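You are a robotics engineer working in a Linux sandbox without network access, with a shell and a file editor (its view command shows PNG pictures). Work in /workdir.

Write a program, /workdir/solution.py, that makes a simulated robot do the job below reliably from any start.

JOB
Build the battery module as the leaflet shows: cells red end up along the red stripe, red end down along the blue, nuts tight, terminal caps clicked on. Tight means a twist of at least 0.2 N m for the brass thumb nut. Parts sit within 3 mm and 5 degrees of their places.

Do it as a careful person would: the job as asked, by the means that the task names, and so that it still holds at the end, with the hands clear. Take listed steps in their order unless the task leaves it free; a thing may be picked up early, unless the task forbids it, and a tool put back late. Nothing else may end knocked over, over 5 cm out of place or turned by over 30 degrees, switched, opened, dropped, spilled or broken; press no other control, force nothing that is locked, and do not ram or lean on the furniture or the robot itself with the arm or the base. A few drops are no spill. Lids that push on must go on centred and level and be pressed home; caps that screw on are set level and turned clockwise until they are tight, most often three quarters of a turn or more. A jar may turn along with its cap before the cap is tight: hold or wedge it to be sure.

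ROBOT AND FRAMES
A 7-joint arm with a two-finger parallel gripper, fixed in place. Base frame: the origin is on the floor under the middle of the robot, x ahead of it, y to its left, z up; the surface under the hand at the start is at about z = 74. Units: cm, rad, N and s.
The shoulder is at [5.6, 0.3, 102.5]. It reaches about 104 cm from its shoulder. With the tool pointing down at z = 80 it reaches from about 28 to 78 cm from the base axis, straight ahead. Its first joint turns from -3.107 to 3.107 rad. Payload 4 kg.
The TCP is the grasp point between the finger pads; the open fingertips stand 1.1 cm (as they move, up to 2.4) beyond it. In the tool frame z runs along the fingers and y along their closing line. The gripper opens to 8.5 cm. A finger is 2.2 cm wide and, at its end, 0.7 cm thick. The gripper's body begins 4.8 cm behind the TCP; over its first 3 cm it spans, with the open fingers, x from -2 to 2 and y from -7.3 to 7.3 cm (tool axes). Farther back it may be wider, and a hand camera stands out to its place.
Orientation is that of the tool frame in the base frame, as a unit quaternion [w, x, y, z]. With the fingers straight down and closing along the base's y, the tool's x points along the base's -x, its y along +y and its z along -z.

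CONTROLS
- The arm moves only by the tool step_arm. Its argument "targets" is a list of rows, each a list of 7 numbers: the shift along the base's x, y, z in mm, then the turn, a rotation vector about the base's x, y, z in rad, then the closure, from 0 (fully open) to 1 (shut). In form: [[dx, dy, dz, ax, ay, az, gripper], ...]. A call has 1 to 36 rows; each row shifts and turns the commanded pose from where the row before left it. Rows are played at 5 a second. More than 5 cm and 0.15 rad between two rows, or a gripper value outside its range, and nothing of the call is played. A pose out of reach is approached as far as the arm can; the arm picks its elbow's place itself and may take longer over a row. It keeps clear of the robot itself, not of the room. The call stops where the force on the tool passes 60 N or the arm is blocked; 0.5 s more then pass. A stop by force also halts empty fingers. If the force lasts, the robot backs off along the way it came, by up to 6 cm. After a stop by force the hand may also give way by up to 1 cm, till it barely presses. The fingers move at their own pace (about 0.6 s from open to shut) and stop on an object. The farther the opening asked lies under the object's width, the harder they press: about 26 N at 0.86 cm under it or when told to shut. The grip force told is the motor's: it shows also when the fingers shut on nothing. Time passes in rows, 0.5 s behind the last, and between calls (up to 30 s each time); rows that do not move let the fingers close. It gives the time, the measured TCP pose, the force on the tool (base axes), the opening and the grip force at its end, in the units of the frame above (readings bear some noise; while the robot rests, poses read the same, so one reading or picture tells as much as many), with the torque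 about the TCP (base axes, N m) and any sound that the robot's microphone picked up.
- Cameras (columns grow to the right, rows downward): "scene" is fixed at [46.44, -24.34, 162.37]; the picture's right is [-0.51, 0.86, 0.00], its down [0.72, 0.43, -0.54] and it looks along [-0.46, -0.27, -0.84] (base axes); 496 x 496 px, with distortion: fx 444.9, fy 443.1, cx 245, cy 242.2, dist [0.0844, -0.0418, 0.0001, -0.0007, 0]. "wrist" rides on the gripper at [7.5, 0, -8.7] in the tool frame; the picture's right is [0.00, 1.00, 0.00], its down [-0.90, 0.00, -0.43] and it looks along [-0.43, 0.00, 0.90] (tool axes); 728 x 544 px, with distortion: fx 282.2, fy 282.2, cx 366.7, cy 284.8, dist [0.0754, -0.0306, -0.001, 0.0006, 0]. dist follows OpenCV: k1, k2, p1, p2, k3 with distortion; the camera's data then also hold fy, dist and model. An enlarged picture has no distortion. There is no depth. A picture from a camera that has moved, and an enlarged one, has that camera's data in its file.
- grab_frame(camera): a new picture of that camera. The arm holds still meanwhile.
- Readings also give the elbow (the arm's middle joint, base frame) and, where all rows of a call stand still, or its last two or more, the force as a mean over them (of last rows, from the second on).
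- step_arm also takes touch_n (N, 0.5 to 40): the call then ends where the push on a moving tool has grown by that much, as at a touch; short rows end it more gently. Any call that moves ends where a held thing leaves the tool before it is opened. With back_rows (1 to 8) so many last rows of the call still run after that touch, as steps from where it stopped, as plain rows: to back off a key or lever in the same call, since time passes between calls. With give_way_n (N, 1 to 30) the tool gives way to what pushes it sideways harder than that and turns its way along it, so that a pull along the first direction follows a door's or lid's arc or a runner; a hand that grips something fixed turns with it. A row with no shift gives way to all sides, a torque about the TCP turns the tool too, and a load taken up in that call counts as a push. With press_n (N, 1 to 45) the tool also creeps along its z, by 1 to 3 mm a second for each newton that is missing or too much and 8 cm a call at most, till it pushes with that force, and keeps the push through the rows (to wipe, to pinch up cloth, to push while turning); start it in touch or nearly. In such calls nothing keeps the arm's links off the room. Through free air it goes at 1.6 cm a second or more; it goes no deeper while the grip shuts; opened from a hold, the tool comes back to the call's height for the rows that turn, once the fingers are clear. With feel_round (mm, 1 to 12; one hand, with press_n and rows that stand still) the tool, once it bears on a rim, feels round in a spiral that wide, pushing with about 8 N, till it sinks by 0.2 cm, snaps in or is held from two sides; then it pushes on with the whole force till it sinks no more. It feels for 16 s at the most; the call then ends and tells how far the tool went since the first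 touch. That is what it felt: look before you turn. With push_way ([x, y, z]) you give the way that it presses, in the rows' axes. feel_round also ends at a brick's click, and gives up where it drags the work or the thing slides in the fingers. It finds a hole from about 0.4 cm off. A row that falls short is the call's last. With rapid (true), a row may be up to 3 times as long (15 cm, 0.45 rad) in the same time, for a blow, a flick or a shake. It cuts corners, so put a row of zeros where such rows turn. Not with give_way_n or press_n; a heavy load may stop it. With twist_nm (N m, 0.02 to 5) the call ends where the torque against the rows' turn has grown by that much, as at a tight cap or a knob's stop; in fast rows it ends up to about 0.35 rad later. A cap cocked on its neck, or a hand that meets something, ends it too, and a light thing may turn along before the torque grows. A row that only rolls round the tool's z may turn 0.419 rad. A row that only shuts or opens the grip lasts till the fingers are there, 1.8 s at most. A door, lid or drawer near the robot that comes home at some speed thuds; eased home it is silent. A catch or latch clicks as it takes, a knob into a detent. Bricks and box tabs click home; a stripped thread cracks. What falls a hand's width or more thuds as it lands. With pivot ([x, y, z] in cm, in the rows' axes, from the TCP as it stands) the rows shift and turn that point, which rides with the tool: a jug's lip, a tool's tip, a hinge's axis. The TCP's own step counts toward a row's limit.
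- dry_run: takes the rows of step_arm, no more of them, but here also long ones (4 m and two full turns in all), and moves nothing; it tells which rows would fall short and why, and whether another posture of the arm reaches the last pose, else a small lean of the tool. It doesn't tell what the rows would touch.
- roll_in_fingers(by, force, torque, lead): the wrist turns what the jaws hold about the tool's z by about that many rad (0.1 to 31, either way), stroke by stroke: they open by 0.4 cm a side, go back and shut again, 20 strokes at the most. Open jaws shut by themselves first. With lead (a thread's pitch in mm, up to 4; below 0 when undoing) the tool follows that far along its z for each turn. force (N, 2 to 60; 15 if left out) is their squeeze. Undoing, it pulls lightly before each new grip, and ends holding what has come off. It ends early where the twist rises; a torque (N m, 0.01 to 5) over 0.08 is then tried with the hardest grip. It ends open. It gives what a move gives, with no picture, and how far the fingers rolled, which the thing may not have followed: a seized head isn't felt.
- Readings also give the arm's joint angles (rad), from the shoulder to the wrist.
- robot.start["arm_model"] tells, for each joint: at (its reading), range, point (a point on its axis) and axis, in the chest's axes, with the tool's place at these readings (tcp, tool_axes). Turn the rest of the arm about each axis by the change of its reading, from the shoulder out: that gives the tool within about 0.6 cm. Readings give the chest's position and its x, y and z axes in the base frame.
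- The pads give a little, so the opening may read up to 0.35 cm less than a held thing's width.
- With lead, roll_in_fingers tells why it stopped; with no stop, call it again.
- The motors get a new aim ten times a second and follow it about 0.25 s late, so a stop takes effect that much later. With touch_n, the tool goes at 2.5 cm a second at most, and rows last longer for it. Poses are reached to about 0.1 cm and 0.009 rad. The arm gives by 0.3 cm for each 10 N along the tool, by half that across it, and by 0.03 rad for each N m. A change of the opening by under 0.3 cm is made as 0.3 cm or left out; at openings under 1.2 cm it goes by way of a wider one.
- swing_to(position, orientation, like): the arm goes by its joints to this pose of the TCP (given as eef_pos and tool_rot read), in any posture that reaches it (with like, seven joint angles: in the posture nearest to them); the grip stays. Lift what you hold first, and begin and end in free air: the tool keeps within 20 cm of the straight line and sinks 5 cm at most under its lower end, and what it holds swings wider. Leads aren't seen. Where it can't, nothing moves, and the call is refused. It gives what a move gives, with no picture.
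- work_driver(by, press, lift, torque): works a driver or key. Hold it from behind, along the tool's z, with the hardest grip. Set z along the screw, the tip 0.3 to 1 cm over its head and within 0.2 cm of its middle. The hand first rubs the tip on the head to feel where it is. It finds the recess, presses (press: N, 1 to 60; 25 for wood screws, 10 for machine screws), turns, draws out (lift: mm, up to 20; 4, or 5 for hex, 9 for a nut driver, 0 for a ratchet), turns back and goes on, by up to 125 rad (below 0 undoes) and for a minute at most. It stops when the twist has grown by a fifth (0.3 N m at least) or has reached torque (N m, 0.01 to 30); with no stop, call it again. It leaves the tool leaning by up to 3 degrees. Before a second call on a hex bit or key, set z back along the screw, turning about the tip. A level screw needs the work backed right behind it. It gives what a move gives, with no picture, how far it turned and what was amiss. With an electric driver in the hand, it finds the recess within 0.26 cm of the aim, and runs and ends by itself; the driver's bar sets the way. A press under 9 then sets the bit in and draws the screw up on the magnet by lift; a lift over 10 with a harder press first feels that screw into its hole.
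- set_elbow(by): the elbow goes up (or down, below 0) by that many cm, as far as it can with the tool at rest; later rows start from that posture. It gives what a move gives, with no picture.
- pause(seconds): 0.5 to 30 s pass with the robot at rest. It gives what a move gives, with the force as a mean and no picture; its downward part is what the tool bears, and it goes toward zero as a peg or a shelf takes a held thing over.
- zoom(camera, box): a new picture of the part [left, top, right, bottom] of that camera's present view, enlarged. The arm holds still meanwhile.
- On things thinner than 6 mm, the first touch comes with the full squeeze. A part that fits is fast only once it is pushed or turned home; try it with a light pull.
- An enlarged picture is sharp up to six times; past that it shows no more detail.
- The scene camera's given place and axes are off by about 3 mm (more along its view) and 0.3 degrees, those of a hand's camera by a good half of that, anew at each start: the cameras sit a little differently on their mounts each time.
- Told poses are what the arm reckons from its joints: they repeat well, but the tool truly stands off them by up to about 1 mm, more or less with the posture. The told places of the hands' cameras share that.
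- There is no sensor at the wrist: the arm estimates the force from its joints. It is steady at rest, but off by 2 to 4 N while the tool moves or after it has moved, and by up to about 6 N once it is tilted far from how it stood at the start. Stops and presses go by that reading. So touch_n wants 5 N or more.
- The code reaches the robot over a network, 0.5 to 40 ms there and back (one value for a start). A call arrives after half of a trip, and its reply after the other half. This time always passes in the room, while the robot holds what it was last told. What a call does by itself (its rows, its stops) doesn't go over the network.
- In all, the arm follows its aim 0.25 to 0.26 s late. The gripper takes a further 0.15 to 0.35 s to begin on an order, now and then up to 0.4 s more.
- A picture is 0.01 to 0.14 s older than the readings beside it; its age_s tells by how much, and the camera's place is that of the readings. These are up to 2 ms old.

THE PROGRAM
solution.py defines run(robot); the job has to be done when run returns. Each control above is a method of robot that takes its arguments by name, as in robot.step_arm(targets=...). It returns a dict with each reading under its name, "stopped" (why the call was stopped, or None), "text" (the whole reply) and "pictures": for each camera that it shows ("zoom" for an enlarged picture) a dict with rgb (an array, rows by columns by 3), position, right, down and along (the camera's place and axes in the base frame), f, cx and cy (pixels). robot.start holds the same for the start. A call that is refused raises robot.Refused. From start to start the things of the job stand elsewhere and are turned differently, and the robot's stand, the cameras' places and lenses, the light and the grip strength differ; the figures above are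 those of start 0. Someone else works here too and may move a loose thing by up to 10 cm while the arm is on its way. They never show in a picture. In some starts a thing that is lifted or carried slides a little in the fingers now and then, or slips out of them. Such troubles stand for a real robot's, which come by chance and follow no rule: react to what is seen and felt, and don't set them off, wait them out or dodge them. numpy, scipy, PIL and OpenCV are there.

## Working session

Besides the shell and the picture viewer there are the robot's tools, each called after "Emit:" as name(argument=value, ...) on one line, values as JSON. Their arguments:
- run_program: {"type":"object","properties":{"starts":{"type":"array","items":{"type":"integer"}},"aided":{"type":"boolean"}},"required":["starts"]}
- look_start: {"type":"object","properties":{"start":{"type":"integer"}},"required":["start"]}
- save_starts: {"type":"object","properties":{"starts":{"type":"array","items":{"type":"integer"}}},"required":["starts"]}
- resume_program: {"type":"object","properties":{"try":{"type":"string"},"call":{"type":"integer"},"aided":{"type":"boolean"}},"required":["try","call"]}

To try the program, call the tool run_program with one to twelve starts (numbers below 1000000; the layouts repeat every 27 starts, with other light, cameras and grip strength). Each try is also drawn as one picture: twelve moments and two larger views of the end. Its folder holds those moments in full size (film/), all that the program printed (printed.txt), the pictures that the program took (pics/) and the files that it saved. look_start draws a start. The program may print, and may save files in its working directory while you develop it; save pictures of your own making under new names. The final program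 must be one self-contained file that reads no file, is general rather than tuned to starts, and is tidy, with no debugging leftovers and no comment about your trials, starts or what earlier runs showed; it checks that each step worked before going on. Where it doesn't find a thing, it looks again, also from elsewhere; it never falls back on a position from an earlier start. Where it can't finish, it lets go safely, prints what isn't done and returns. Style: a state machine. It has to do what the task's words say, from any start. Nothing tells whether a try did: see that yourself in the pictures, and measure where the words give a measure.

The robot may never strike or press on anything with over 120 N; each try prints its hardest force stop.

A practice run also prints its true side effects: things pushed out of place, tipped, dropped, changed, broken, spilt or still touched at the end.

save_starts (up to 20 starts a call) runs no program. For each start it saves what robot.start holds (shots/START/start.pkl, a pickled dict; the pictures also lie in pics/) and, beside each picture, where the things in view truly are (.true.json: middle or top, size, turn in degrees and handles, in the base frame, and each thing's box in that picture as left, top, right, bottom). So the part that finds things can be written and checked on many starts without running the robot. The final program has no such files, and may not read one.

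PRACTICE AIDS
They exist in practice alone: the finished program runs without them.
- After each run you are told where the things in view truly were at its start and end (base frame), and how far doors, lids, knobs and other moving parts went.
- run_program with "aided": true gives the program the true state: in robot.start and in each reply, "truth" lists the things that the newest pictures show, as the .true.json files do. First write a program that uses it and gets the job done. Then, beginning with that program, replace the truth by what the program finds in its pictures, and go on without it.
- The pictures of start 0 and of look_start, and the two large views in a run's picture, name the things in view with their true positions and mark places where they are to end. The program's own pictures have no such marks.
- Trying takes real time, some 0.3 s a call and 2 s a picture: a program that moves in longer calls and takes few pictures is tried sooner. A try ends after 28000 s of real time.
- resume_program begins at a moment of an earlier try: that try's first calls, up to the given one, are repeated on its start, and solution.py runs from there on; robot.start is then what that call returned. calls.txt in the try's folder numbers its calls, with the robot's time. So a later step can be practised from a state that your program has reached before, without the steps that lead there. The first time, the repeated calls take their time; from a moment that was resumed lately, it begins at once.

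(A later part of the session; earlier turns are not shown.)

```bash
cd /workdir && cat src/10_core.py src/20_shapes.py
```

```text
"""Builds the battery module of the leaflet with one arm and its cameras.

Lengths are in cm, angles in rad, forces in N. A pose is a 4x4 matrix.

Parts are found by their colours and measured by fitting their edges. Each one is
taken with a grip that suits both its present and its final place, measured again
in the fingers, lowered by touch and checked in a picture.
"""
import functools
import itertools
import re
from dataclasses import dataclass, replace

import cv2
import numpy as np
from scipy.optimize import least_squares
from scipy.spatial.transform import Rotation

UP = np.array([0.0, 0.0, 1.0])
NOMINAL_TABLE = 74.0


# ---------------------------------------------------------------- poses and solids

def turn(vector):
    return Rotation.from_rotvec(vector).as_matrix()


def turn_vector(matrix):
    return Rotation.from_matrix(matrix).as_rotvec()


def pose(place=(0, 0, 0), axes=None):
    result = np.eye(4)
    result[:3, 3] = place
    if axes is not None:
        result[:3, :3] = axes
    return result


def at(x=0.0, y=0.0, z=0.0, yaw=0.0):
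    return pose((x, y, z), turn(UP * yaw))


def about_x(angle):
    return pose(axes=turn([angle, 0, 0]))


def about_y(angle):
    return pose(axes=turn([0, angle, 0]))


def inverse(T):
    return pose(-T[:3, :3].T @ T[:3, 3], T[:3, :3].T)


def carry(T, points):
    return np.asarray(points) @ T[:3, :3].T + T[:3, 3]


def shifted(T, shift):
    return pose(T[:3, 3] + shift, T[:3, :3])


def yaw_of(T):
    return np.arctan2(T[1, 0], T[0, 0])


def wrap(angle):
    return (angle + np.pi) % (2 * np.pi) - np.pi


def unit(vectors):
    vectors = np.asarray(vectors, float)
    return vectors / np.maximum(np.linalg.norm(vectors, axis=-1, keepdims=True), 1e-9)


def distance(a, b):
    return float(np.linalg.norm(np.subtract(a, b)))


def angle_between(a, b):
    return float(np.arccos(np.clip(unit(a) @ unit(b), -1, 1)))


def lean_between(A, B):
    """Angle by which two poses are turned against each other."""
    return float(np.linalg.norm(turn_vector(B[:3, :3] @ A[:3, :3].T)))


def blend(A, B, share):
    """The pose at this share of the way from A to B."""
    spin = turn_vector(B[:3, :3] @ A[:3, :3].T)
    return pose(A[:3, 3] + share * (B[:3, 3] - A[:3, 3]), turn(share * spin) @ A[:3, :3])


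def shortest_turn(a, b):
    """Rotation vector that takes direction a to direction b."""
    return unit(np.cross(a, b)) * angle_between(a, b)


def ramp(values, zero, one):
    return np.clip((values - zero) / (one - zero), 0, 1)


class Solids:
    """A set of boxes and cylinders (round about their own z)."""

    def __init__(self, poses=(), halves=(), rounds=()):
        self.poses = np.reshape(poses, (-1, 4, 4)).astype(float)
        self.halves = np.reshape(halves, (-1, 3)).astype(float)
        self.rounds = np.array(rounds, bool)

    def __add__(self, other):
        return Solids(np.concatenate([self.poses, other.poses]),
                      np.concatenate([self.halves, other.halves]),
                      np.concatenate([self.rounds, other.rounds]))

    def __iter__(self):
        return zip(self.poses, self.halves, self.rounds)

    @staticmethod
    def box(low, high, is_round=False):
        return Solids(pose(np.add(low, high) / 2), np.abs(np.subtract(high, low)) / 2, [is_round])

    def moved(self, T):
        return Solids(T @ self.poses, self.halves, self.rounds)

    def hulls(self, grow=0.0):
        """Corner points of each solid."""
        angles = np.arange(12) * np.pi / 6
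        disc = [(np.cos(a), np.sin(a), z) for a in angles for z in (-1, 1)]
        cube = list(itertools.product((-1, 1), repeat=3))
        return [carry(T, np.array(disc if is_round else cube) * (half + grow)) for T, half, is_round in self]

    def skin(self, pitch):
        """Points spread over the surfaces."""
        points = []
        for T, half, is_round in self:
            axes = [np.linspace(-1, 1, int(np.ceil(2 * h / pitch)) + 1) for h in half]
            grid = np.stack(np.meshgrid(*axes), -1).reshape(-1, 3)
            grid = grid[np.abs(grid).max(1) > 0.999]
            if is_round:
                grid[:, :2] /= np.maximum(1, np.linalg.norm(grid[:, :2], axis=1, keepdims=True))
            points.append(carry(T, grid * half))
        return np.concatenate(points)

    def gap(self, points, limit=5.0):
        """Distance of each point from the nearest solid (negative inside), up to limit."""
        flat = np.reshape(points, (-1, 3))
        low, high = flat.min(0) - limit, flat.max(0) + limit
        gaps = np.full(len(flat), limit)
        for T, half, is_round in self:
            extent = np.abs(T[:3, :3]) @ half
            if np.any(T[:3, 3] + extent < low) or np.any(T[:3, 3] - extent > high):
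                continue
            local = np.abs((flat - T[:3, 3]) @ T[:3, :3])
            if is_round:
                out = np.c_[np.hypot(local[:, 0], local[:, 1]) - half[0], local[:, 2] - half[2]]
            else:
                out = local - half
            gaps = np.minimum(gaps, np.linalg.norm(np.maximum(out, 0), axis=1) + np.minimum(out.max(1), 0))
        return gaps.reshape(np.shape(points)[:-1])

    def crossed(self, starts, ends, grow=-0.03):
        """Which of the segments pass through a solid."""
        starts, ends = np.broadcast_arrays(starts, ends)
        hit = np.zeros(len(starts), bool)
        for T, half, is_round in self:
            half = np.maximum(half + grow, 0.01)
            origin = (starts - T[:3, 3]) @ T[:3, :3]
            way = (ends - starts) @ T[:3, :3]
            way[np.abs(way) < 1e-9] = 1e-9
            near, far = (-half * np.sign(way) - origin) / way, (half * np.sign(way) - origin) / way
            enter, leave = np.maximum(near.max(1), 0), np.minimum(far.min(1), 1)
            if is_round:
                speed = (way[:, :2] ** 2).sum(1)
                closest = -(origin[:, :2] * way[:, :2]).sum(1) / speed
                along = np.clip(closest, enter, np.maximum(enter, leave))
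                inside = ((origin[:, :2] + along[:, None] * way[:, :2]) ** 2).sum(1) < half[0] ** 2
                hit |= (enter < leave) & inside
            else:
                hit |= enter < leave
        return hit


# ---------------------------------------------------------------- the hand's body

FULL_OPENING = 8.52


def tip_depth(opening):
    """How far the fingertips stand beyond the TCP."""
    return 2.45 - 0.0237 * (opening - 1) ** 2


def finger_solids(opening):
    tip, inner = tip_depth(opening), opening / 2
    solids = Solids()
    for side in (1, -1):
        solids += Solids.box((-1.1, side * inner, tip - 0.7), (1.1, side * (inner + 0.7), tip))
        solids += Solids.box((-1.1, side * inner, tip - 4.2), (1.1, side * (inner + 1.35), tip - 0.7))
    return solids


def knuckle_solids(opening):
    tip, inner = tip_depth(opening), opening / 2
    solids = Solids.box((-2.0, -min(inner + 5.6, 7.3), -8.0), (2.0, min(inner + 5.6, 7.3), -4.8))
    for side in (1, -1):
        solids += Solids.box((-1.9, side * max(inner - 1.0, 0), -4.8),
                             (1.9, side * min(inner + 3.6, 7.3), tip - 4.0))
    return solids


def hand_in_sight(opening):
    """The parts of the hand that the wrist camera sees."""
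    tip, inner = tip_depth(opening), opening / 2
    solids = finger_solids(opening) + palm_solids() + Solids.box((-2.0, -4.0, -9.0), (2.0, 4.0, -5.5))
    for side in (1, -1):
        solids += Solids.box((-1.4, side * (inner + 0.1), -5.5), (1.4, side * min(inner + 3.2, 7.3), tip - 4.7))
        solids += Solids.box((-1.9, side * min(inner + 0.1, 2.6), -9.0), (1.9, side * min(inner + 4.1, 7.6), -4.8))
    return solids


def palm_solids():
    return Solids.box((-3.8, -4.3, -14.0), (3.8, 4.3, -7.8))


def wrist_solids():
    return (Solids.box((3.8, -2.6, -12.5), (10.3, 2.6, -8.0))
            + Solids.box((3.5, -4.7, -18.0), (8.6, 4.7, -13.5))
            + Solids.box((-6.1, -2.6, -12.5), (-3.5, 2.6, -8.0))
            + Solids.box((-4.7, -4.7, -35.0), (4.7, 4.7, -14.0), True))


# ---------------------------------------------------------------- the parts

SOCKETS = [(x, y) for y in (1.8, -1.8) for x in (-3.9, -1.3, 1.3, 3.9)]
TRAY_HOLES = [(x, y) for y in (2.4, -2.4) for x in (-5.4, -1.8, 1.8, 5.4)]
CELL_LENGTH, CELL_RADIUS = 6.5, 0.9
POST_X, POST_TOP = 7.6, 10.0
RED_END_DOWN = at(z=CELL_LENGTH) @ about_x(np.pi)


def sphere_directions(count):
    index = np.arange(count) + 0.5
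    z, angle = 1 - 2 * index / count, index * np.pi * (3 - np.sqrt(5))
    return np.c_[np.sqrt(1 - z * z) * np.cos(angle), np.sqrt(1 - z * z) * np.sin(angle), z]


DIRECTIONS = sphere_directions(400)


def circle(x, y, z, radius, count):
    angles = (np.arange(count) + 0.5) * 2 * np.pi / count
    return np.c_[x + radius * np.cos(angles), y + radius * np.sin(angles), np.full(count, z)]


def lattice(xs, ys, zs):
    return np.stack(np.meshgrid(xs, ys, zs), -1).reshape(-1, 3).astype(float)


def border(length, width, z, pitch, corner=0.0):
    """Points along the sides of a rectangle, and the sides' directions."""
    xs, ys = (np.linspace(corner - size / 2, size / 2 - corner, max(3, int(size / pitch)))
              for size in (length, width))
    long_sides, ends = lattice(xs, (-width / 2, width / 2), z), lattice((-length / 2, length / 2), ys, z)
    ways = [(1, 0, 0)] * len(long_sides) + [(0, 1, 0)] * len(ends)
    return np.vstack([long_sides, ends]), np.array(ways, float)


class Shape:
    """What a part looks like: solids, edges, round walls and patches of colour."""

    def __init__(self):
        self.solids = Solids()
        self.edges = np.zeros((0, 7))        # point, direction, weight
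        self.walls = []                      # pose, radius and length of each cylinder
        self.patches = []                    # colour, points, whether they lie beside the part
        self._sight = None

    def add_edges(self, points, ways, weight):
        self.edges = np.vstack([self.edges, np.c_[points, ways, np.full(len(points), weight)]])

    def ring(self, x, y, z, radius, weight=1.0):
        points = circle(x, y, z, radius, 16 if radius < 0.5 else 28)
        self.add_edges(points, np.cross(UP, unit(points - (x, y, z))), weight)

    def outline(self, length, width, z, corner, y=0.0, weight=1.0):
        points, ways = border(length, width, z, 0.4, corner)
        self.add_edges(points + (0, y, 0), ways, weight)

    def slab(self, length, width, bottom, top, corner):
        self.solids += Solids.box((-length / 2, -width / 2, bottom), (length / 2, width / 2, top))
        self.outline(length, width, top, corner)
        self.outline(length, width, bottom, corner, weight=0.4)

    def rod(self, x, y, bottom, top, radius, top_radius=None):
        chamfer = 0.0 if top_radius is None else radius - top_radius
        self.solids += Solids.box((x - radius, y - radius, bottom), (x + radius, y + radius, top - chamfer), True)
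        self.walls.append((at(x, y, bottom), radius, top - chamfer - bottom))
        self.ring(x, y, top, radius - chamfer)
        self.ring(x, y, bottom, radius, 0.4)

    def paint(self, colour, *points):
        self.patches.append((colour, np.vstack(points), False))

    def surround(self, *points, colour='ground'):
        self.patches.append((colour, np.vstack(points), True))

    def include(self, other, T):
        """Adds another part's solids and edges."""
        self.solids += other.solids.moved(T)
        self.edges = np.vstack([self.edges, np.c_[carry(T, other.edges[:, :3]),
                                                  other.edges[:, 3:6] @ T[:3, :3].T, other.edges[:, 6]]])
        self.walls += [(T @ place, radius, length) for place, radius, length in other.walls]

    def edges_from(self, eye):
        """The fixed edges and the outlines of the round walls, as seen from eye."""
        edges = [self.edges]
        for T, radius, length in self.walls:
            x, y, _ = carry(inverse(T), eye)
            if np.hypot(x, y) > 1.3 * radius:
                heights = np.linspace(0.12, 0.88, max(3, int(length / 0.22))) * length
                for side in (1, -1):
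                    angle = np.arctan2(y, x) + side * np.arccos(radius / np.hypot(x, y))
                    points = carry(T, lattice(radius * np.cos(angle), radius * np.sin(angle), heights))
                    edges.append(np.c_[points, np.tile([*T[:3, 2], 1.0], (len(points), 1))])
        return np.vstack(edges)

    @property
    def spots(self):
        return np.vstack([points for _, points, _ in self.patches])

    @property
    def sight(self):
        """For each of DIRECTIONS, which spots show their colour."""
        if self._sight is None:
            columns = []
            for _, points, beside in self.patches:
                starts, rays = np.tile(points, (len(DIRECTIONS), 1)), np.repeat(DIRECTIONS * 60, len(points), 0)
                if beside:
                    hidden = self.solids.crossed(starts - rays, starts + rays, 0.2)
                else:
                    hidden = self.solids.crossed(starts + rays / 120, starts + rays, 0.15)
                columns.append(~hidden.reshape(len(DIRECTIONS), -1))
            self._sight = np.hstack(columns)
        return self._sight


def away_from(points, holes, radius):
    return points[np.all(np.linalg.norm(points[:, None, :2] - np.array(holes), axis=2) > radius, axis=1)]


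def spread(half, count):
    return np.linspace(-half, half, count)


def base_shape():
    shape = Shape()
    shape.slab(19.6, 10.0, 0, 1.2, 1.0)
    shape.slab(11.6, 6.2, 1.2, 3.6, 0.6)
    for x, y in SOCKETS:
        shape.ring(x, y, 3.47, 0.93, 0.6)
    for side in (1, -1):
        shape.outline(11.6, 1.4, 1.2, 0.15, y=4.0 * side)
        shape.rod(2.6 * side, 0, 3.6, 4.5, 0.29, 0.2)
        shape.rod(POST_X * side, 0, 1.2, 7.0, 0.6)
        shape.rod(POST_X * side, 0, 7.0, POST_TOP, 0.3, 0.2)
    shape.paint('dark', lattice(spread(5.3, 7), (-2.6, -1.0, 1.0, 2.6), 3.6))
    shape.paint('metal', lattice((-9.1, -6.6, 6.6, 9.1), (-4.3, -2.2, 2.2, 4.3), 1.2))
    stripe = lattice((-5.2, -4.4, -3.6, 3.6, 4.4, 5.2), (3.75, 4.3), 1.2)
    shape.paint('blue', stripe)
    shape.paint('red', stripe * (1, -1, 1))
    shape.surround(border(21.0, 11.4, (0.1, 1.2), 2.5)[0])
    return shape


def cooler_shape():
    shape = Shape()
    shape.slab(10.4, 1.3, 0, 2.6, 0.3)
    shape.solids += Solids.box((-5.0, -0.8, 0.1), (5.0, 0.8, 2.5))
    for side in (1, -1):
        shape.ring(2.6 * side, 0, 2.6, 0.42, 2.0)
        shape.ring(2.6 * side, 0, 2.48, 0.3, 0.5)
        for z in (0.1, 2.5):
            points = lattice(spread(4.7, 24), 0.8 * side, z)
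            shape.add_edges(points, np.tile((1.0, 0, 0), (len(points), 1)), 0.5)
    shape.paint('metal', lattice((-4.8, -3.8, -1.4, 0, 1.4, 3.8, 4.8), (-0.3, 0.3), 2.6))
    shape.surround(border(11.4, 2.6, (0.1, 2.6), 1.3)[0])
    return shape


def cell_shape():
    shape = Shape()
    shape.rod(0, 0, 0, CELL_LENGTH, CELL_RADIUS)
    shape.edges[:, 6] = 1.0
    shape.ring(0, 0, CELL_LENGTH, 0.66)
    shape.ring(0, 0, CELL_LENGTH, 0.405, 0.5)
    shape.ring(0, 0, 0, 0.736)
    shape.paint('green', *(circle(0, 0, z, CELL_RADIUS, 8) for z in (0.5, 1.4, 2.6, 3.8)))
    shape.paint('not red', circle(0, 0, 0, 0.8, 8))
    shape.paint('red', circle(0, 0, 6.0, CELL_RADIUS, 10), circle(0, 0, CELL_LENGTH, 0.78, 10))
    shape.paint('not cell', circle(0, 0, 0, 0.35, 6), circle(0, 0, CELL_LENGTH, 0.3, 6))
    shape.surround(*(circle(0, 0, z, 1.35, 10) for z in (0, 3.25, CELL_LENGTH)), colour='not cell')
    return shape


def frame_shape():
    shape = Shape()
    shape.slab(17.6, 6.0, 0, 0.9, 0.7)
    shape.rod(0, 0, 0.9, 3.2, 0.85, 0.75)
    for x, y in SOCKETS:
        shape.ring(x, y, 0.9, 0.95)
    for side in (1, -1):
        shape.ring(POST_X * side, 0, 0.9, 0.32, 2.0)
    top = lattice(spread(8.2, 12), (-2.5, -0.4, 0.4, 2.5), 0.9)
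    shape.paint('orange', away_from(away_from(top, SOCKETS, 1.25), [(-POST_X, 0), (POST_X, 0)], 0.65))
    shape.surround(border(18.8, 7.2, (0, 0.9), 2.0)[0])
    return shape


def bar_shape():
    shape = Shape()
    shape.slab(11.6, 1.55, 0, 0.3, 0.4)
    shape.rod(2.6, 0, 0.3, 1.6, 0.6, 0.52)
    shape.rod(2.6, 0, 1.6, 2.6, 0.3, 0.2)
    for side in (1, -1):
        shape.ring(5.2 * side, 0, 0.3, 0.235, 2.0)
    shape.paint('bar', away_from(lattice(spread(5.4, 12), (-0.45, 0.45), 0.3), [(2.6, 0)], 0.8))
    shape.surround(border(12.5, 2.45, 0.15, 1.0)[0])
    return shape


def clamp_shape():
    shape = Shape()
    shape.slab(17.6, 5.4, 0, 0.8, 0.7)
    shape.ring(0, 0, 0.8, 0.955)
    for side in (1, -1):
        shape.ring(2.6 * side, -1.8 * side, 0.8, 0.645)
        shape.ring(POST_X * side, 0, 0.8, 0.31, 2.0)
    holes = [(0, 0), (2.6, -1.8), (-2.6, 1.8), (POST_X, 0), (-POST_X, 0)]
    shape.paint('yellow', away_from(lattice(spread(8.2, 10), (-2.2, 0, 2.2), 0.8), holes, 1.2))
    shape.surround(border(18.8, 6.6, (0, 0.8), 2.0)[0])
    return shape


def nut_shape():
    shape = Shape()
    shape.rod(0, 0, 0.42, 1.4, 1.295, 1.225)
    shape.solids += Solids.box((-0.9, -0.9, 0), (0.9, 0.9, 1.4), True)
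    shape.ring(0, 0, 1.33, 1.295, 0.4)
    shape.ring(0, 0, 1.4, 0.34, 2.0)
    shape.paint('yellow', *(circle(0, 0, z, r, 10) for z, r in ((1.4, 0.9), (0.9, 1.29), (0, 0.6))))
    shape.surround(circle(0, 0, 0.2, 1.75, 14), circle(0, 0, 1.4, 1.75, 14))
    return shape


def cap_shape(colour):
    shape = Shape()
    shape.rod(0, 0, 0, 1.5, 0.75, 0.6)
    shape.ring(0, 0, 1.35, 0.75, 0.7)
    shape.paint(colour, circle(0, 0, 1.5, 0.4, 8), circle(0, 0, 0.5, 0.75, 10), circle(0, 0, 1.0, 0.75, 10),
                circle(0, 0, 0, 0.55, 8))
    shape.surround(circle(0, 0, 0, 1.2, 12), circle(0, 0, 1.4, 1.2, 12))
    return shape


def tray_shape():
    shape = Shape()
    shape.slab(14.8, 8.8, 0, 2.4, 0.6)
    for x, y in TRAY_HOLES:
        shape.ring(x, y, 2.4, 0.97, 0.5)
    top = lattice((-6.9, -3.6, 0, 3.6, 6.9), (-3.9, -1.3, 0, 1.3, 3.9), 2.4)
    shape.paint('tray or cell', top)
    shape.paint('metal', top)
    shape.surround(border(16.0, 10.0, (0, 2.4), 2.0)[0], colour='ground or cell')
    return shape


def rack_shape():
    shape = Shape()
    shape.solids += Solids.box((-6.2, -0.6, 0), (6.2, 0.6, 0.8))
    for side in (1, -1):
        rail = Shape()
        rail.slab(0.95, 16.8, 0, 1.2, 0.2)
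        shape.include(rail, at(6.2 * side))
    shape.paint('blue', lattice((-6.2, 6.2), spread(7.8, 11), 1.2))
    shape.paint('blue', lattice(spread(4.8, 7), 0, 0.8))
    shape.surround(lattice((-7.5, -4.9, 4.9, 7.5), (-7.5, -5, -2.5, 2.5, 5, 7.5), 0.6),
                   lattice((-6.2, 6.2), (-9.2, 9.2), 0.6), lattice((-3, 0, 3), (-1.5, 1.5), 0.4), colour='table')
    return shape


def leaflet_shape():
    """The stand with the leaflet. Its origin is the middle of the front foot; it leans toward +y."""
    face = Shape()
    face.solids += Solids.box((-21.2, 0, -0.4), (21.2, 29.7, 0))
    face.outline(42.4, 29.7, 0, 0.5, y=14.85)
    lean = about_x(1.1)
    shape = Shape()
    shape.include(face, lean)
    shape.solids += Solids.box((-21.2, 6.0, 0), (21.2, 19.0, 11.0))
    shape.paint('not table', carry(lean, lattice(spread(20.0, 11), (0.9, 5.0, 12.0), 0)))
    shape.paint('paper', carry(lean, lattice(spread(20.0, 14), (0.6, 2.0), 0)))
    shape.surround(lattice(spread(20.0, 14), -1.0, 0))
    shape.surround(lattice((-22.6, 22.6), (0, 0.7, 1.5), 0))
    return shape


@dataclass(frozen=True)
class Kind:
    shape: Shape
    count: int
    seed: tuple             # colour by which it is sought, and the heights at which that shows
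    rests: tuple            # the poses in which it can stand or lie on the table
    span: float             # turn about the vertical after which it looks the same
    radius: float


def on_side(radius):
    return at(z=radius) @ about_y(np.pi / 2)


UPRIGHT = np.eye(4)
KINDS = {
    'leaflet': Kind(leaflet_shape(), 1, ('paper', (0.0,)), (UPRIGHT,), 2 * np.pi, 22.0),
    'base': Kind(base_shape(), 1, ('dark', (3.6,)), (UPRIGHT,), 2 * np.pi, 11.0),
    'frame': Kind(frame_shape(), 1, ('orange', (1.5,)), (at(z=0.6),), np.pi, 9.3),
    'clamp': Kind(clamp_shape(), 1, ('yellow', (2.0,)), (at(z=1.2),), np.pi, 9.2),
    'tray': Kind(tray_shape(), 1, ('tray or cell', (2.4,)), (UPRIGHT,), np.pi, 8.6),
    'cell': Kind(cell_shape(), 8, ('cell', (0.9, 3.5, 6.5)), (UPRIGHT, RED_END_DOWN, on_side(0.9)), 0.0, 0.9),
    'cooler': Kind(cooler_shape(), 1, ('metal', (2.6,)), (UPRIGHT,), np.pi, 5.3),
    'bar': Kind(bar_shape(), 2, ('bar', (0.3,)), (UPRIGHT,), np.pi, 5.9),
    'nut': Kind(nut_shape(), 2, ('yellow', (1.4,)), (UPRIGHT,), 0.0, 1.3),
    'red cap': Kind(cap_shape('red'), 1, ('red', (1.3,)), (UPRIGHT,), 0.0, 0.75),
    'black cap': Kind(cap_shape('dark'), 1, ('dark', (1.3,)), (UPRIGHT,), 0.0, 0.75),
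    'rack': Kind(rack_shape(), 1, ('blue', (0.8,)), (UPRIGHT,), np.pi, 10.5),
}
```

```bash
cd /workdir && cat src/30_vision.py
```

```text
# ---------------------------------------------------------------- pictures

def colour_maps(rgb, valid):
    """For each colour name, how well each pixel matches it (0 to 1).

    The table's teal serves as the reference for colour cast and brightness.
    """
    red, green, blue = np.moveaxis(cv2.GaussianBlur(rgb, (0, 0), 0.6) + 6, -1, 0)
    warm, cold = np.log(red / green), np.log(blue / green)
    table = valid & (np.abs(warm + 0.3) < 0.15) & (np.abs(cold + 0.02) < 0.12) & (green > 60)
    level = 130.0
    if table.mean() > 0.05:
        warm, cold = warm - np.median(warm[table]) - 0.28, cold - np.median(cold[table]) - 0.015
        share, total = (cv2.resize(cv2.GaussianBlur(image[::4, ::4].astype(np.float32), (0, 0), 7), green.shape[::-1])
                        for image in (table, table * green))
        level = (total + 0.02 * np.median(green[table])) / (share + 0.02)
    light = np.log(green / level)
    grey = ramp(warm, -0.19, -0.11) * ramp(warm, 0.25, 0.15) * ramp(cold, -0.2, -0.12) * ramp(cold, 0.16, 0.09)
    teal = ramp(warm, -0.1, -0.17) * ramp(warm, -0.75, -0.6) * ramp(cold, -0.17, -0.1) * ramp(cold, 0.12, 0.06)
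    maps = {
        'table': teal * ramp(light, -0.9, -0.55) * ramp(light, 0.45, 0.3),
        'green': ramp(cold, -0.08, -0.17) * ramp(warm, -0.1, -0.22),
        'red': ramp(warm, 0.12, 0.3) * ramp(cold + 0.2 * warm, -0.25, -0.12),
        'orange': ramp(warm, 0.1, 0.22) * ramp(cold + 0.2 * warm, -0.08, -0.2),
        'yellow': ramp(cold, -0.08, -0.15) * ramp(warm + 0.4 * cold, 0.12, 0.04) * ramp(warm, -0.2, -0.1),
        'blue': ramp(cold, 0.03, 0.09),
        'dark': np.maximum(grey * ramp(light, -0.05, -0.25), ramp(light, -0.4, -0.65) * ramp(warm, 0.3, 0.2)
                           * ramp(np.abs(cold), 0.25, 0.15)),
        'metal': np.maximum(grey * ramp(light, -0.6, -0.35), ramp(light, 0.25, 0.4) * ramp(cold, -0.16, -0.1)),
        'paper': ramp(warm, -0.09, -0.03) * ramp(light, -0.15, 0.1),
    }
    maps['ground'] = np.maximum(maps['table'], maps['blue'] * ramp(cold, 0.5, 0.4))
    maps['cell'] = np.maximum(maps['green'], maps['red'])
    maps['bar'] = np.maximum(maps['metal'], ramp(warm, 0.0, 0.08) * ramp(cold + 0.2 * warm, 0.05, 0.0))
    maps['tray or cell'] = np.maximum(maps['metal'], maps['cell'])
    maps['ground or cell'] = np.maximum(maps['ground'], maps['cell'])
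    for name in ('table', 'cell', 'red'):
        maps['not ' + name] = 1 - maps[name]
    maps['warmth'] = warm - cold
    return maps


class View:
    """A picture without distortion, and the pose of its camera."""

    def __init__(self, picture, correction=np.eye(4), hand=Solids()):
        rgb = np.asarray(picture['rgb'], np.float32)
        self.height, self.width = rgb.shape[:2]
        self.focal, self.centre = float(picture['f']), np.array([picture['cx'], picture['cy']], float)
        self.valid = np.ones(rgb.shape[:2], bool)
        if 'dist' in picture:
            lens, ideal = (np.array([[self.focal, 0, self.centre[0]], [0, fy, self.centre[1]], [0, 0, 1]])
                           for fy in (picture['fy'], self.focal))
            u, v = cv2.initUndistortRectifyMap(lens, np.array(picture['dist'], float), None, ideal,
                                               (self.width, self.height), cv2.CV_32FC1)
            rgb = np.clip(cv2.remap(rgb, u, v, cv2.INTER_CUBIC, borderMode=cv2.BORDER_REPLICATE), 0, 255)
            self.valid = (u > 0) & (v > 0) & (u < self.width - 1) & (v < self.height - 1)
        left, _, right = np.linalg.svd(np.column_stack([picture[k] for k in ('right', 'down', 'along')]))
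        self.told = pose(picture['position'], left @ right)
        self.pose = self.told @ correction
        self.hand = hand
        self.rgb = rgb
        self.smooth = cv2.GaussianBlur(rgb, (0, 0), 0.7)
        self._colours = self._clear = None

    @property
    def eye(self):
        return self.pose[:3, 3]

    @property
    def colours(self):
        if self._colours is None:
            self._colours = colour_maps(self.rgb, self.valid)
        return self._colours

    @property
    def clear(self):
        """Mask of the pixels that show something other than the hand."""
        if self._clear is None:
            v, u = np.mgrid[1.5:self.height + 1.5:4, 1.5:self.width + 1.5:4]
            ends = self.eye + 40 * self.rays(np.c_[u.ravel(), v.ravel()])
            hidden = self.hand.crossed(self.eye, ends, 0.15).reshape(u.shape)
            self._clear = self.valid & ~hidden.repeat(4, 0).repeat(4, 1)[:self.height, :self.width]
        return self._clear

    def project(self, points):
        local = (np.asarray(points) - self.eye) @ self.pose[:3, :3]
        return self.focal * local[..., :2] / np.maximum(local[..., 2:], 0.05) + self.centre

    def rays(self, pixels):
        return unit(np.c_[(pixels - self.centre) / self.focal, np.ones(len(pixels))] @ self.pose[:3, :3].T)

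    def on_plane(self, pixels, z):
        rays = self.rays(pixels)
        return self.eye + rays * (z - self.eye[2]) / np.minimum(rays[:, 2:], -0.05)

    def lookup(self, image, pixels):
        """Values of an image at the pixels; zero outside the picture."""
        u, v = np.moveaxis(np.rint(pixels).astype(int), -1, 0)
        inside = (u >= 1) & (v >= 1) & (u < self.width - 1) & (v < self.height - 1)
        return image[v * inside, u * inside] * inside

    def sharpness(self, point):
        """Pixels per cm of the table's plane at a point."""
        return self.focal * abs(self.eye[2] - point[2]) / distance(self.eye, point) ** 2

    def cover(self, solids, grow=0.0):
        """Mask of the pixels that the solids cover."""
        mask = np.zeros((self.height, self.width), np.uint8)
        for corners in solids.hulls(grow):
            if np.max((corners - self.eye) @ self.pose[:3, 2]) > 1:
                pixels = np.clip(self.project(corners), -20000, 20000).astype(np.int32)
                cv2.fillConvexPoly(mask, cv2.convexHull(pixels), 1)
        return mask > 0


# ---------------------------------------------------------------- finding by colour

def colour_score(view, shape, poses, known, blockers=None):
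    """How well the shape's colours match at each pose (0 to 1), and the share that is in sight.

    Pixels outside the mask known speak neither for nor against a pose. With blockers,
    the part's own spots count wherever those do not hide them.
    """
    poses = np.reshape(poses, (-1, 4, 4))
    spots = shape.spots
    own = np.concatenate([[not beside] * len(points) for _, points, beside in shape.patches])
    scores, shares = [], []
    for batch in np.array_split(poses, len(poses) // 2000 + 1):
        middle = batch[:, :3, :3] @ spots.mean(0) + batch[:, :3, 3]
        toward_eye = np.einsum('hji,hj->hi', batch[:, :3, :3], view.eye - middle)
        shown = shape.sight[np.argmax(toward_eye @ DIRECTIONS.T, axis=1)]
        places = spots @ batch[:, :3, :3].transpose(0, 2, 1) + batch[:, None, :3, 3]
        pixels = view.project(places)
        seen = view.lookup(known, pixels)
        if blockers is not None:
            hidden = (blockers + view.hand).crossed(places.reshape(-1, 3), view.eye).reshape(seen.shape)
            seen = np.where(own, view.lookup(view.valid, pixels) & ~hidden, seen)
        seen &= shown
        logs, weights, first = 0.0, 1e-6, 0
        for colour, points, _ in shape.patches:
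            part = slice(first, first + len(points))
            first += len(points)
            count, hidden = seen[:, part].sum(1), (shown[:, part] & ~seen[:, part]).sum(1)
            matched = (view.lookup(view.colours[colour], pixels[:, part]) * seen[:, part]).sum(1)
            weight = np.minimum(count + 0.3 * hidden, 4) / 4
            logs = logs + weight * np.log(0.03 + (matched + 0.15 * hidden + 0.05) / (count + 0.3 * hidden + 0.1))
            weights = weights + weight
        scores.append(np.exp(logs / weights) * (shown[:, own].sum(1) >= 4))
        shares.append(seen[:, own].sum(1) / np.maximum(shown[:, own].sum(1), 1))
    return np.concatenate(scores), np.concatenate(shares)


def nudged(T, deltas, pivot, axes):
    """The pose after each delta: a shift and a turn about the pivot, both in the given axes."""
    deltas = np.reshape(deltas, (-1, 6))
    turns = turn(deltas[:, 3:] @ axes.T)
    poses = np.tile(np.eye(4), (len(deltas), 1, 1))
    poses[:, :3, :3] = turns @ T[:3, :3]
    poses[:, :3, 3] = turns @ (T[:3, 3] - pivot) + pivot + deltas[:, :3] @ axes.T
    return poses


RANDOM = np.random.default_rng(1)


def climb(view, shape, T, sigma, known):
    """Improves a pose's colour score by a shrinking random search."""
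    pivot = carry(T, shape.spots.mean(0))
    mean, sigma = np.zeros(6), np.array(sigma, float)
    for _ in range(4):
        deltas = mean + sigma * RANDOM.standard_normal((150, 6))
        scores, _ = colour_score(view, shape, nudged(T, deltas, pivot, np.eye(3)), known)
        best = deltas[np.argsort(-scores)[:15]]
        mean, sigma = best.mean(0), best.std(0) + 0.15 * sigma
    return nudged(T, mean, pivot, np.eye(3))[0]


def proposals(view, kind, rest, table, region, known, most):
    """The best-scoring places of a kind of part in one resting pose, within a region of the picture."""
    colour, heights = kind.seed
    v, u = np.nonzero(region & (view.colours[colour] > 0.5))
    if not len(u):
        return []
    pitch = float(np.clip(0.1 * kind.radius, 0.4, 1.2))
    places = np.vstack([view.on_plane(np.c_[u, v], table + z)[:, :2] for z in heights])
    places = np.unique(np.rint(places / pitch), axis=0) * pitch
    span = kind.span if abs(rest[2, 2]) > 0.9 else 2 * np.pi
    yaws = np.arange(0, span, 0.12 if kind.radius > 2 else 0.25) if span else [0.0]
    places = places[RANDOM.permutation(len(places))[:60000 // len(yaws)]]
    middle = carry(rest, kind.shape.spots.mean(0)) * (kind.radius < 2) * (1, 1, 0)
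    poses = np.repeat([at(z=table, yaw=yaw) @ shifted(rest, -middle) for yaw in yaws], len(places), axis=0)
    places = np.tile(places, (len(yaws), 1))
    poses[:, :2, 3] += places
    scores, _ = colour_score(view, kind.shape, poses, known)
    found = []
    while len(found) < most and scores.max() > 0.45:
        best = np.argmax(scores)
        found.append(climb(view, kind.shape, poses[best], (pitch, pitch, 0, 0, 0, 0.08 if span else 0), known))
        scores[np.linalg.norm(places - places[best], axis=1) < max(1.5, 0.4 * kind.radius)] = 0
    return found


# ---------------------------------------------------------------- measuring by edges

@dataclass
class Fit:
    pose: np.ndarray
    support: float = 0.0        # share of the edges in sight that lie on an edge of the picture
    share: float = 0.0          # share of the edges that are in sight
    matches: tuple = ()         # points of the shape, their pixels, normals and weights


def edges_in_sight(view, shape, T, blockers):
    edges = shape.edges_from(carry(inverse(T), view.eye))
    edges = edges[~shape.solids.moved(T).crossed(carry(T, edges[:, :3]), view.eye)]
    points = carry(T, edges[:, :3])
    seen = view.lookup(view.valid, view.project(points)) & ~(blockers + view.hand).crossed(points, view.eye)
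    return edges[seen], edges[seen, 6].sum() / max(edges[:, 6].sum(), 1e-6)


def edge_profiles(view, pixels, normals, reach):
    """Strength of the picture's edges across each model edge, at offsets up to reach."""
    step = max(0.5, reach / 24)
    lag = max(1, int(round(0.75 / step)))
    offsets = np.arange(-int(reach / step) - lag, int(reach / step) + lag + 1) * step
    lines = pixels[:, None] + offsets[:, None] * normals[:, None]
    along = normals[:, None, ::-1] * (1, -1)
    colours = np.mean([cv2.remap(view.smooth, (lines + k * along).astype(np.float32), None, cv2.INTER_LINEAR,
                                 borderMode=cv2.BORDER_REPLICATE) for k in (-1.5, 0, 1.5)], axis=0)
    change = np.linalg.norm(colours[:, 2 * lag:] - colours[:, :-2 * lag], axis=2)
    level = colours.mean((1, 2))[:, None]
    return offsets[lag:-lag], change / (level + 40)


def edge_peaks(offsets, strength):
    """Offset and merit (0 to 1) of every peak in the profiles."""
    before, here, after = strength[:, :-2], strength[:, 1:-1], strength[:, 2:]
    part = 0.5 * (before - after) / np.minimum(before - 2 * here + after, -1e-9)
    merit = here ** 2 / (here ** 2 + 0.07 ** 2) * (here >= before) * (here > after)
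    merit *= np.sqrt(here / (strength.max(1, keepdims=True) + 1e-9))
    return offsets[1:-1] + np.clip(part, -1, 1) * (offsets[1] - offsets[0]), merit


def best_jump(offsets, strength, slopes, weights, sigma):
    """The delta that brings most edges onto edges of the picture, by a shrinking random search."""
    merit = (strength ** 2 / (strength ** 2 + 0.2 ** 2)).astype(np.float32)
    step, rows = offsets[1] - offsets[0], np.arange(len(strength))
    mean, scatter = np.zeros(6), sigma.copy()
    for count, blur in ((1500, 2.5), (500, 2.0), (300, 1.2), (200, 0.8)):
        soft = cv2.GaussianBlur(merit, (15, 1), blur)
        deltas = mean + scatter * RANDOM.standard_normal((count, 6))
        columns = np.clip(np.rint((deltas @ slopes.T - offsets[0]) / step).astype(int), 0, len(offsets) - 1)
        scores = soft[rows, columns] @ weights / weights.sum() - 0.002 * ((deltas / sigma) ** 2).sum(1)
        best = deltas[np.argsort(-scores)[:8]]
        mean, scatter = best[:3].mean(0), 0.7 * best.std(0) + 0.1 * scatter
    return mean


def fit_edges(view, shape, start, sigma, blockers=Solids(), pivot=None, axes=np.eye(3)):
    """Fits a shape's edges to the picture. sigma tells how uncertain the start is in each delta."""
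    sigma = np.maximum(sigma, 1e-4)
    pivot = carry(start, shape.edges[:, :3].mean(0)) if pivot is None else pivot
    delta = np.zeros(6)
    for reach in (None, 7.0, 4.0, 3.0):
        T = nudged(start, delta, pivot, axes)[0]
        edges, share = edges_in_sight(view, shape, T, blockers)
        if len(edges) < 12:
            return Fit(start)
        points, weights = carry(T, edges[:, :3]), edges[:, 6]
        pixels = view.project(points)
        normals = unit(view.project(points + 0.01 * edges[:, 3:6] @ T[:3, :3].T) - pixels)[:, ::-1] * (-1, 1)
        probes = nudged(start, delta + 1e-3 * np.eye(6), pivot, axes)
        slopes = np.column_stack([((view.project(carry(probe, edges[:, :3])) - pixels) * normals).sum(1) * 1e3
                                  for probe in probes])
        if reach is None:
            reach = 2.5 * np.percentile(np.linalg.norm(slopes * sigma, axis=1), 80)
            if reach > 3:
                delta = best_jump(*edge_profiles(view, pixels, normals, min(reach + 2, 150)), slopes, weights, sigma)
            continue
        peaks, merit = edge_peaks(*edge_profiles(view, pixels, normals, reach))
        step = np.zeros(6)
        for width in np.linspace(reach / 2.5, reach / 4, 4):
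            belief = merit * np.exp(-0.5 * ((peaks - (slopes @ step)[:, None]) / width) ** 2)
            total = belief.sum(1)
            aim, trust = (belief * peaks).sum(1) / (total + 1e-9), weights * total / (total + 0.15)
            weighted = slopes * (trust * min(1.0, 40 / weights.sum()) / 0.2)[:, None]
            step = np.linalg.solve(weighted.T @ slopes + np.diag(sigma ** -2.0), weighted.T @ aim - delta / sigma ** 2)
        delta = delta + step
    near = (merit * (np.abs(peaks - (slopes @ step)[:, None]) < 1.3)).max(1)
    return Fit(nudged(start, delta, pivot, axes)[0], float(near @ weights / weights.sum()), share,
               (edges[:, :3], pixels + aim[:, None] * normals, normals, trust))


def calibrate(views, fits, table):
    """The wrist camera's offset from its told place, and the pose of the standing thing that all views show."""
    start = at(*fits[0].pose[:2, 3], table, yaw_of(fits[0].pose))
    sigma = np.array([0.25, 0.25, 0.25, 0.004, 0.004, 0.004, 5, 5, 0.02, 0.002, 0.002, 1])

    def unpack(x):
        return pose(x[:3], turn(x[3:6])), nudged(start, x[6:], start[:3, 3], np.eye(3))[0]

    def misfit(x):
        correction, T = unpack(x)
        errors = [x / sigma]
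        for view, fit in zip(views, fits):
            points, pixels, normals, trust = fit.matches
            view.pose = view.told @ correction
            errors.append(((view.project(carry(T, points)) - pixels) * normals).sum(1) * np.sqrt(trust) * 0.6)
        return np.concatenate(errors)

    return unpack(least_squares(misfit, np.zeros(12), x_scale=sigma, loss='soft_l1').x)
```

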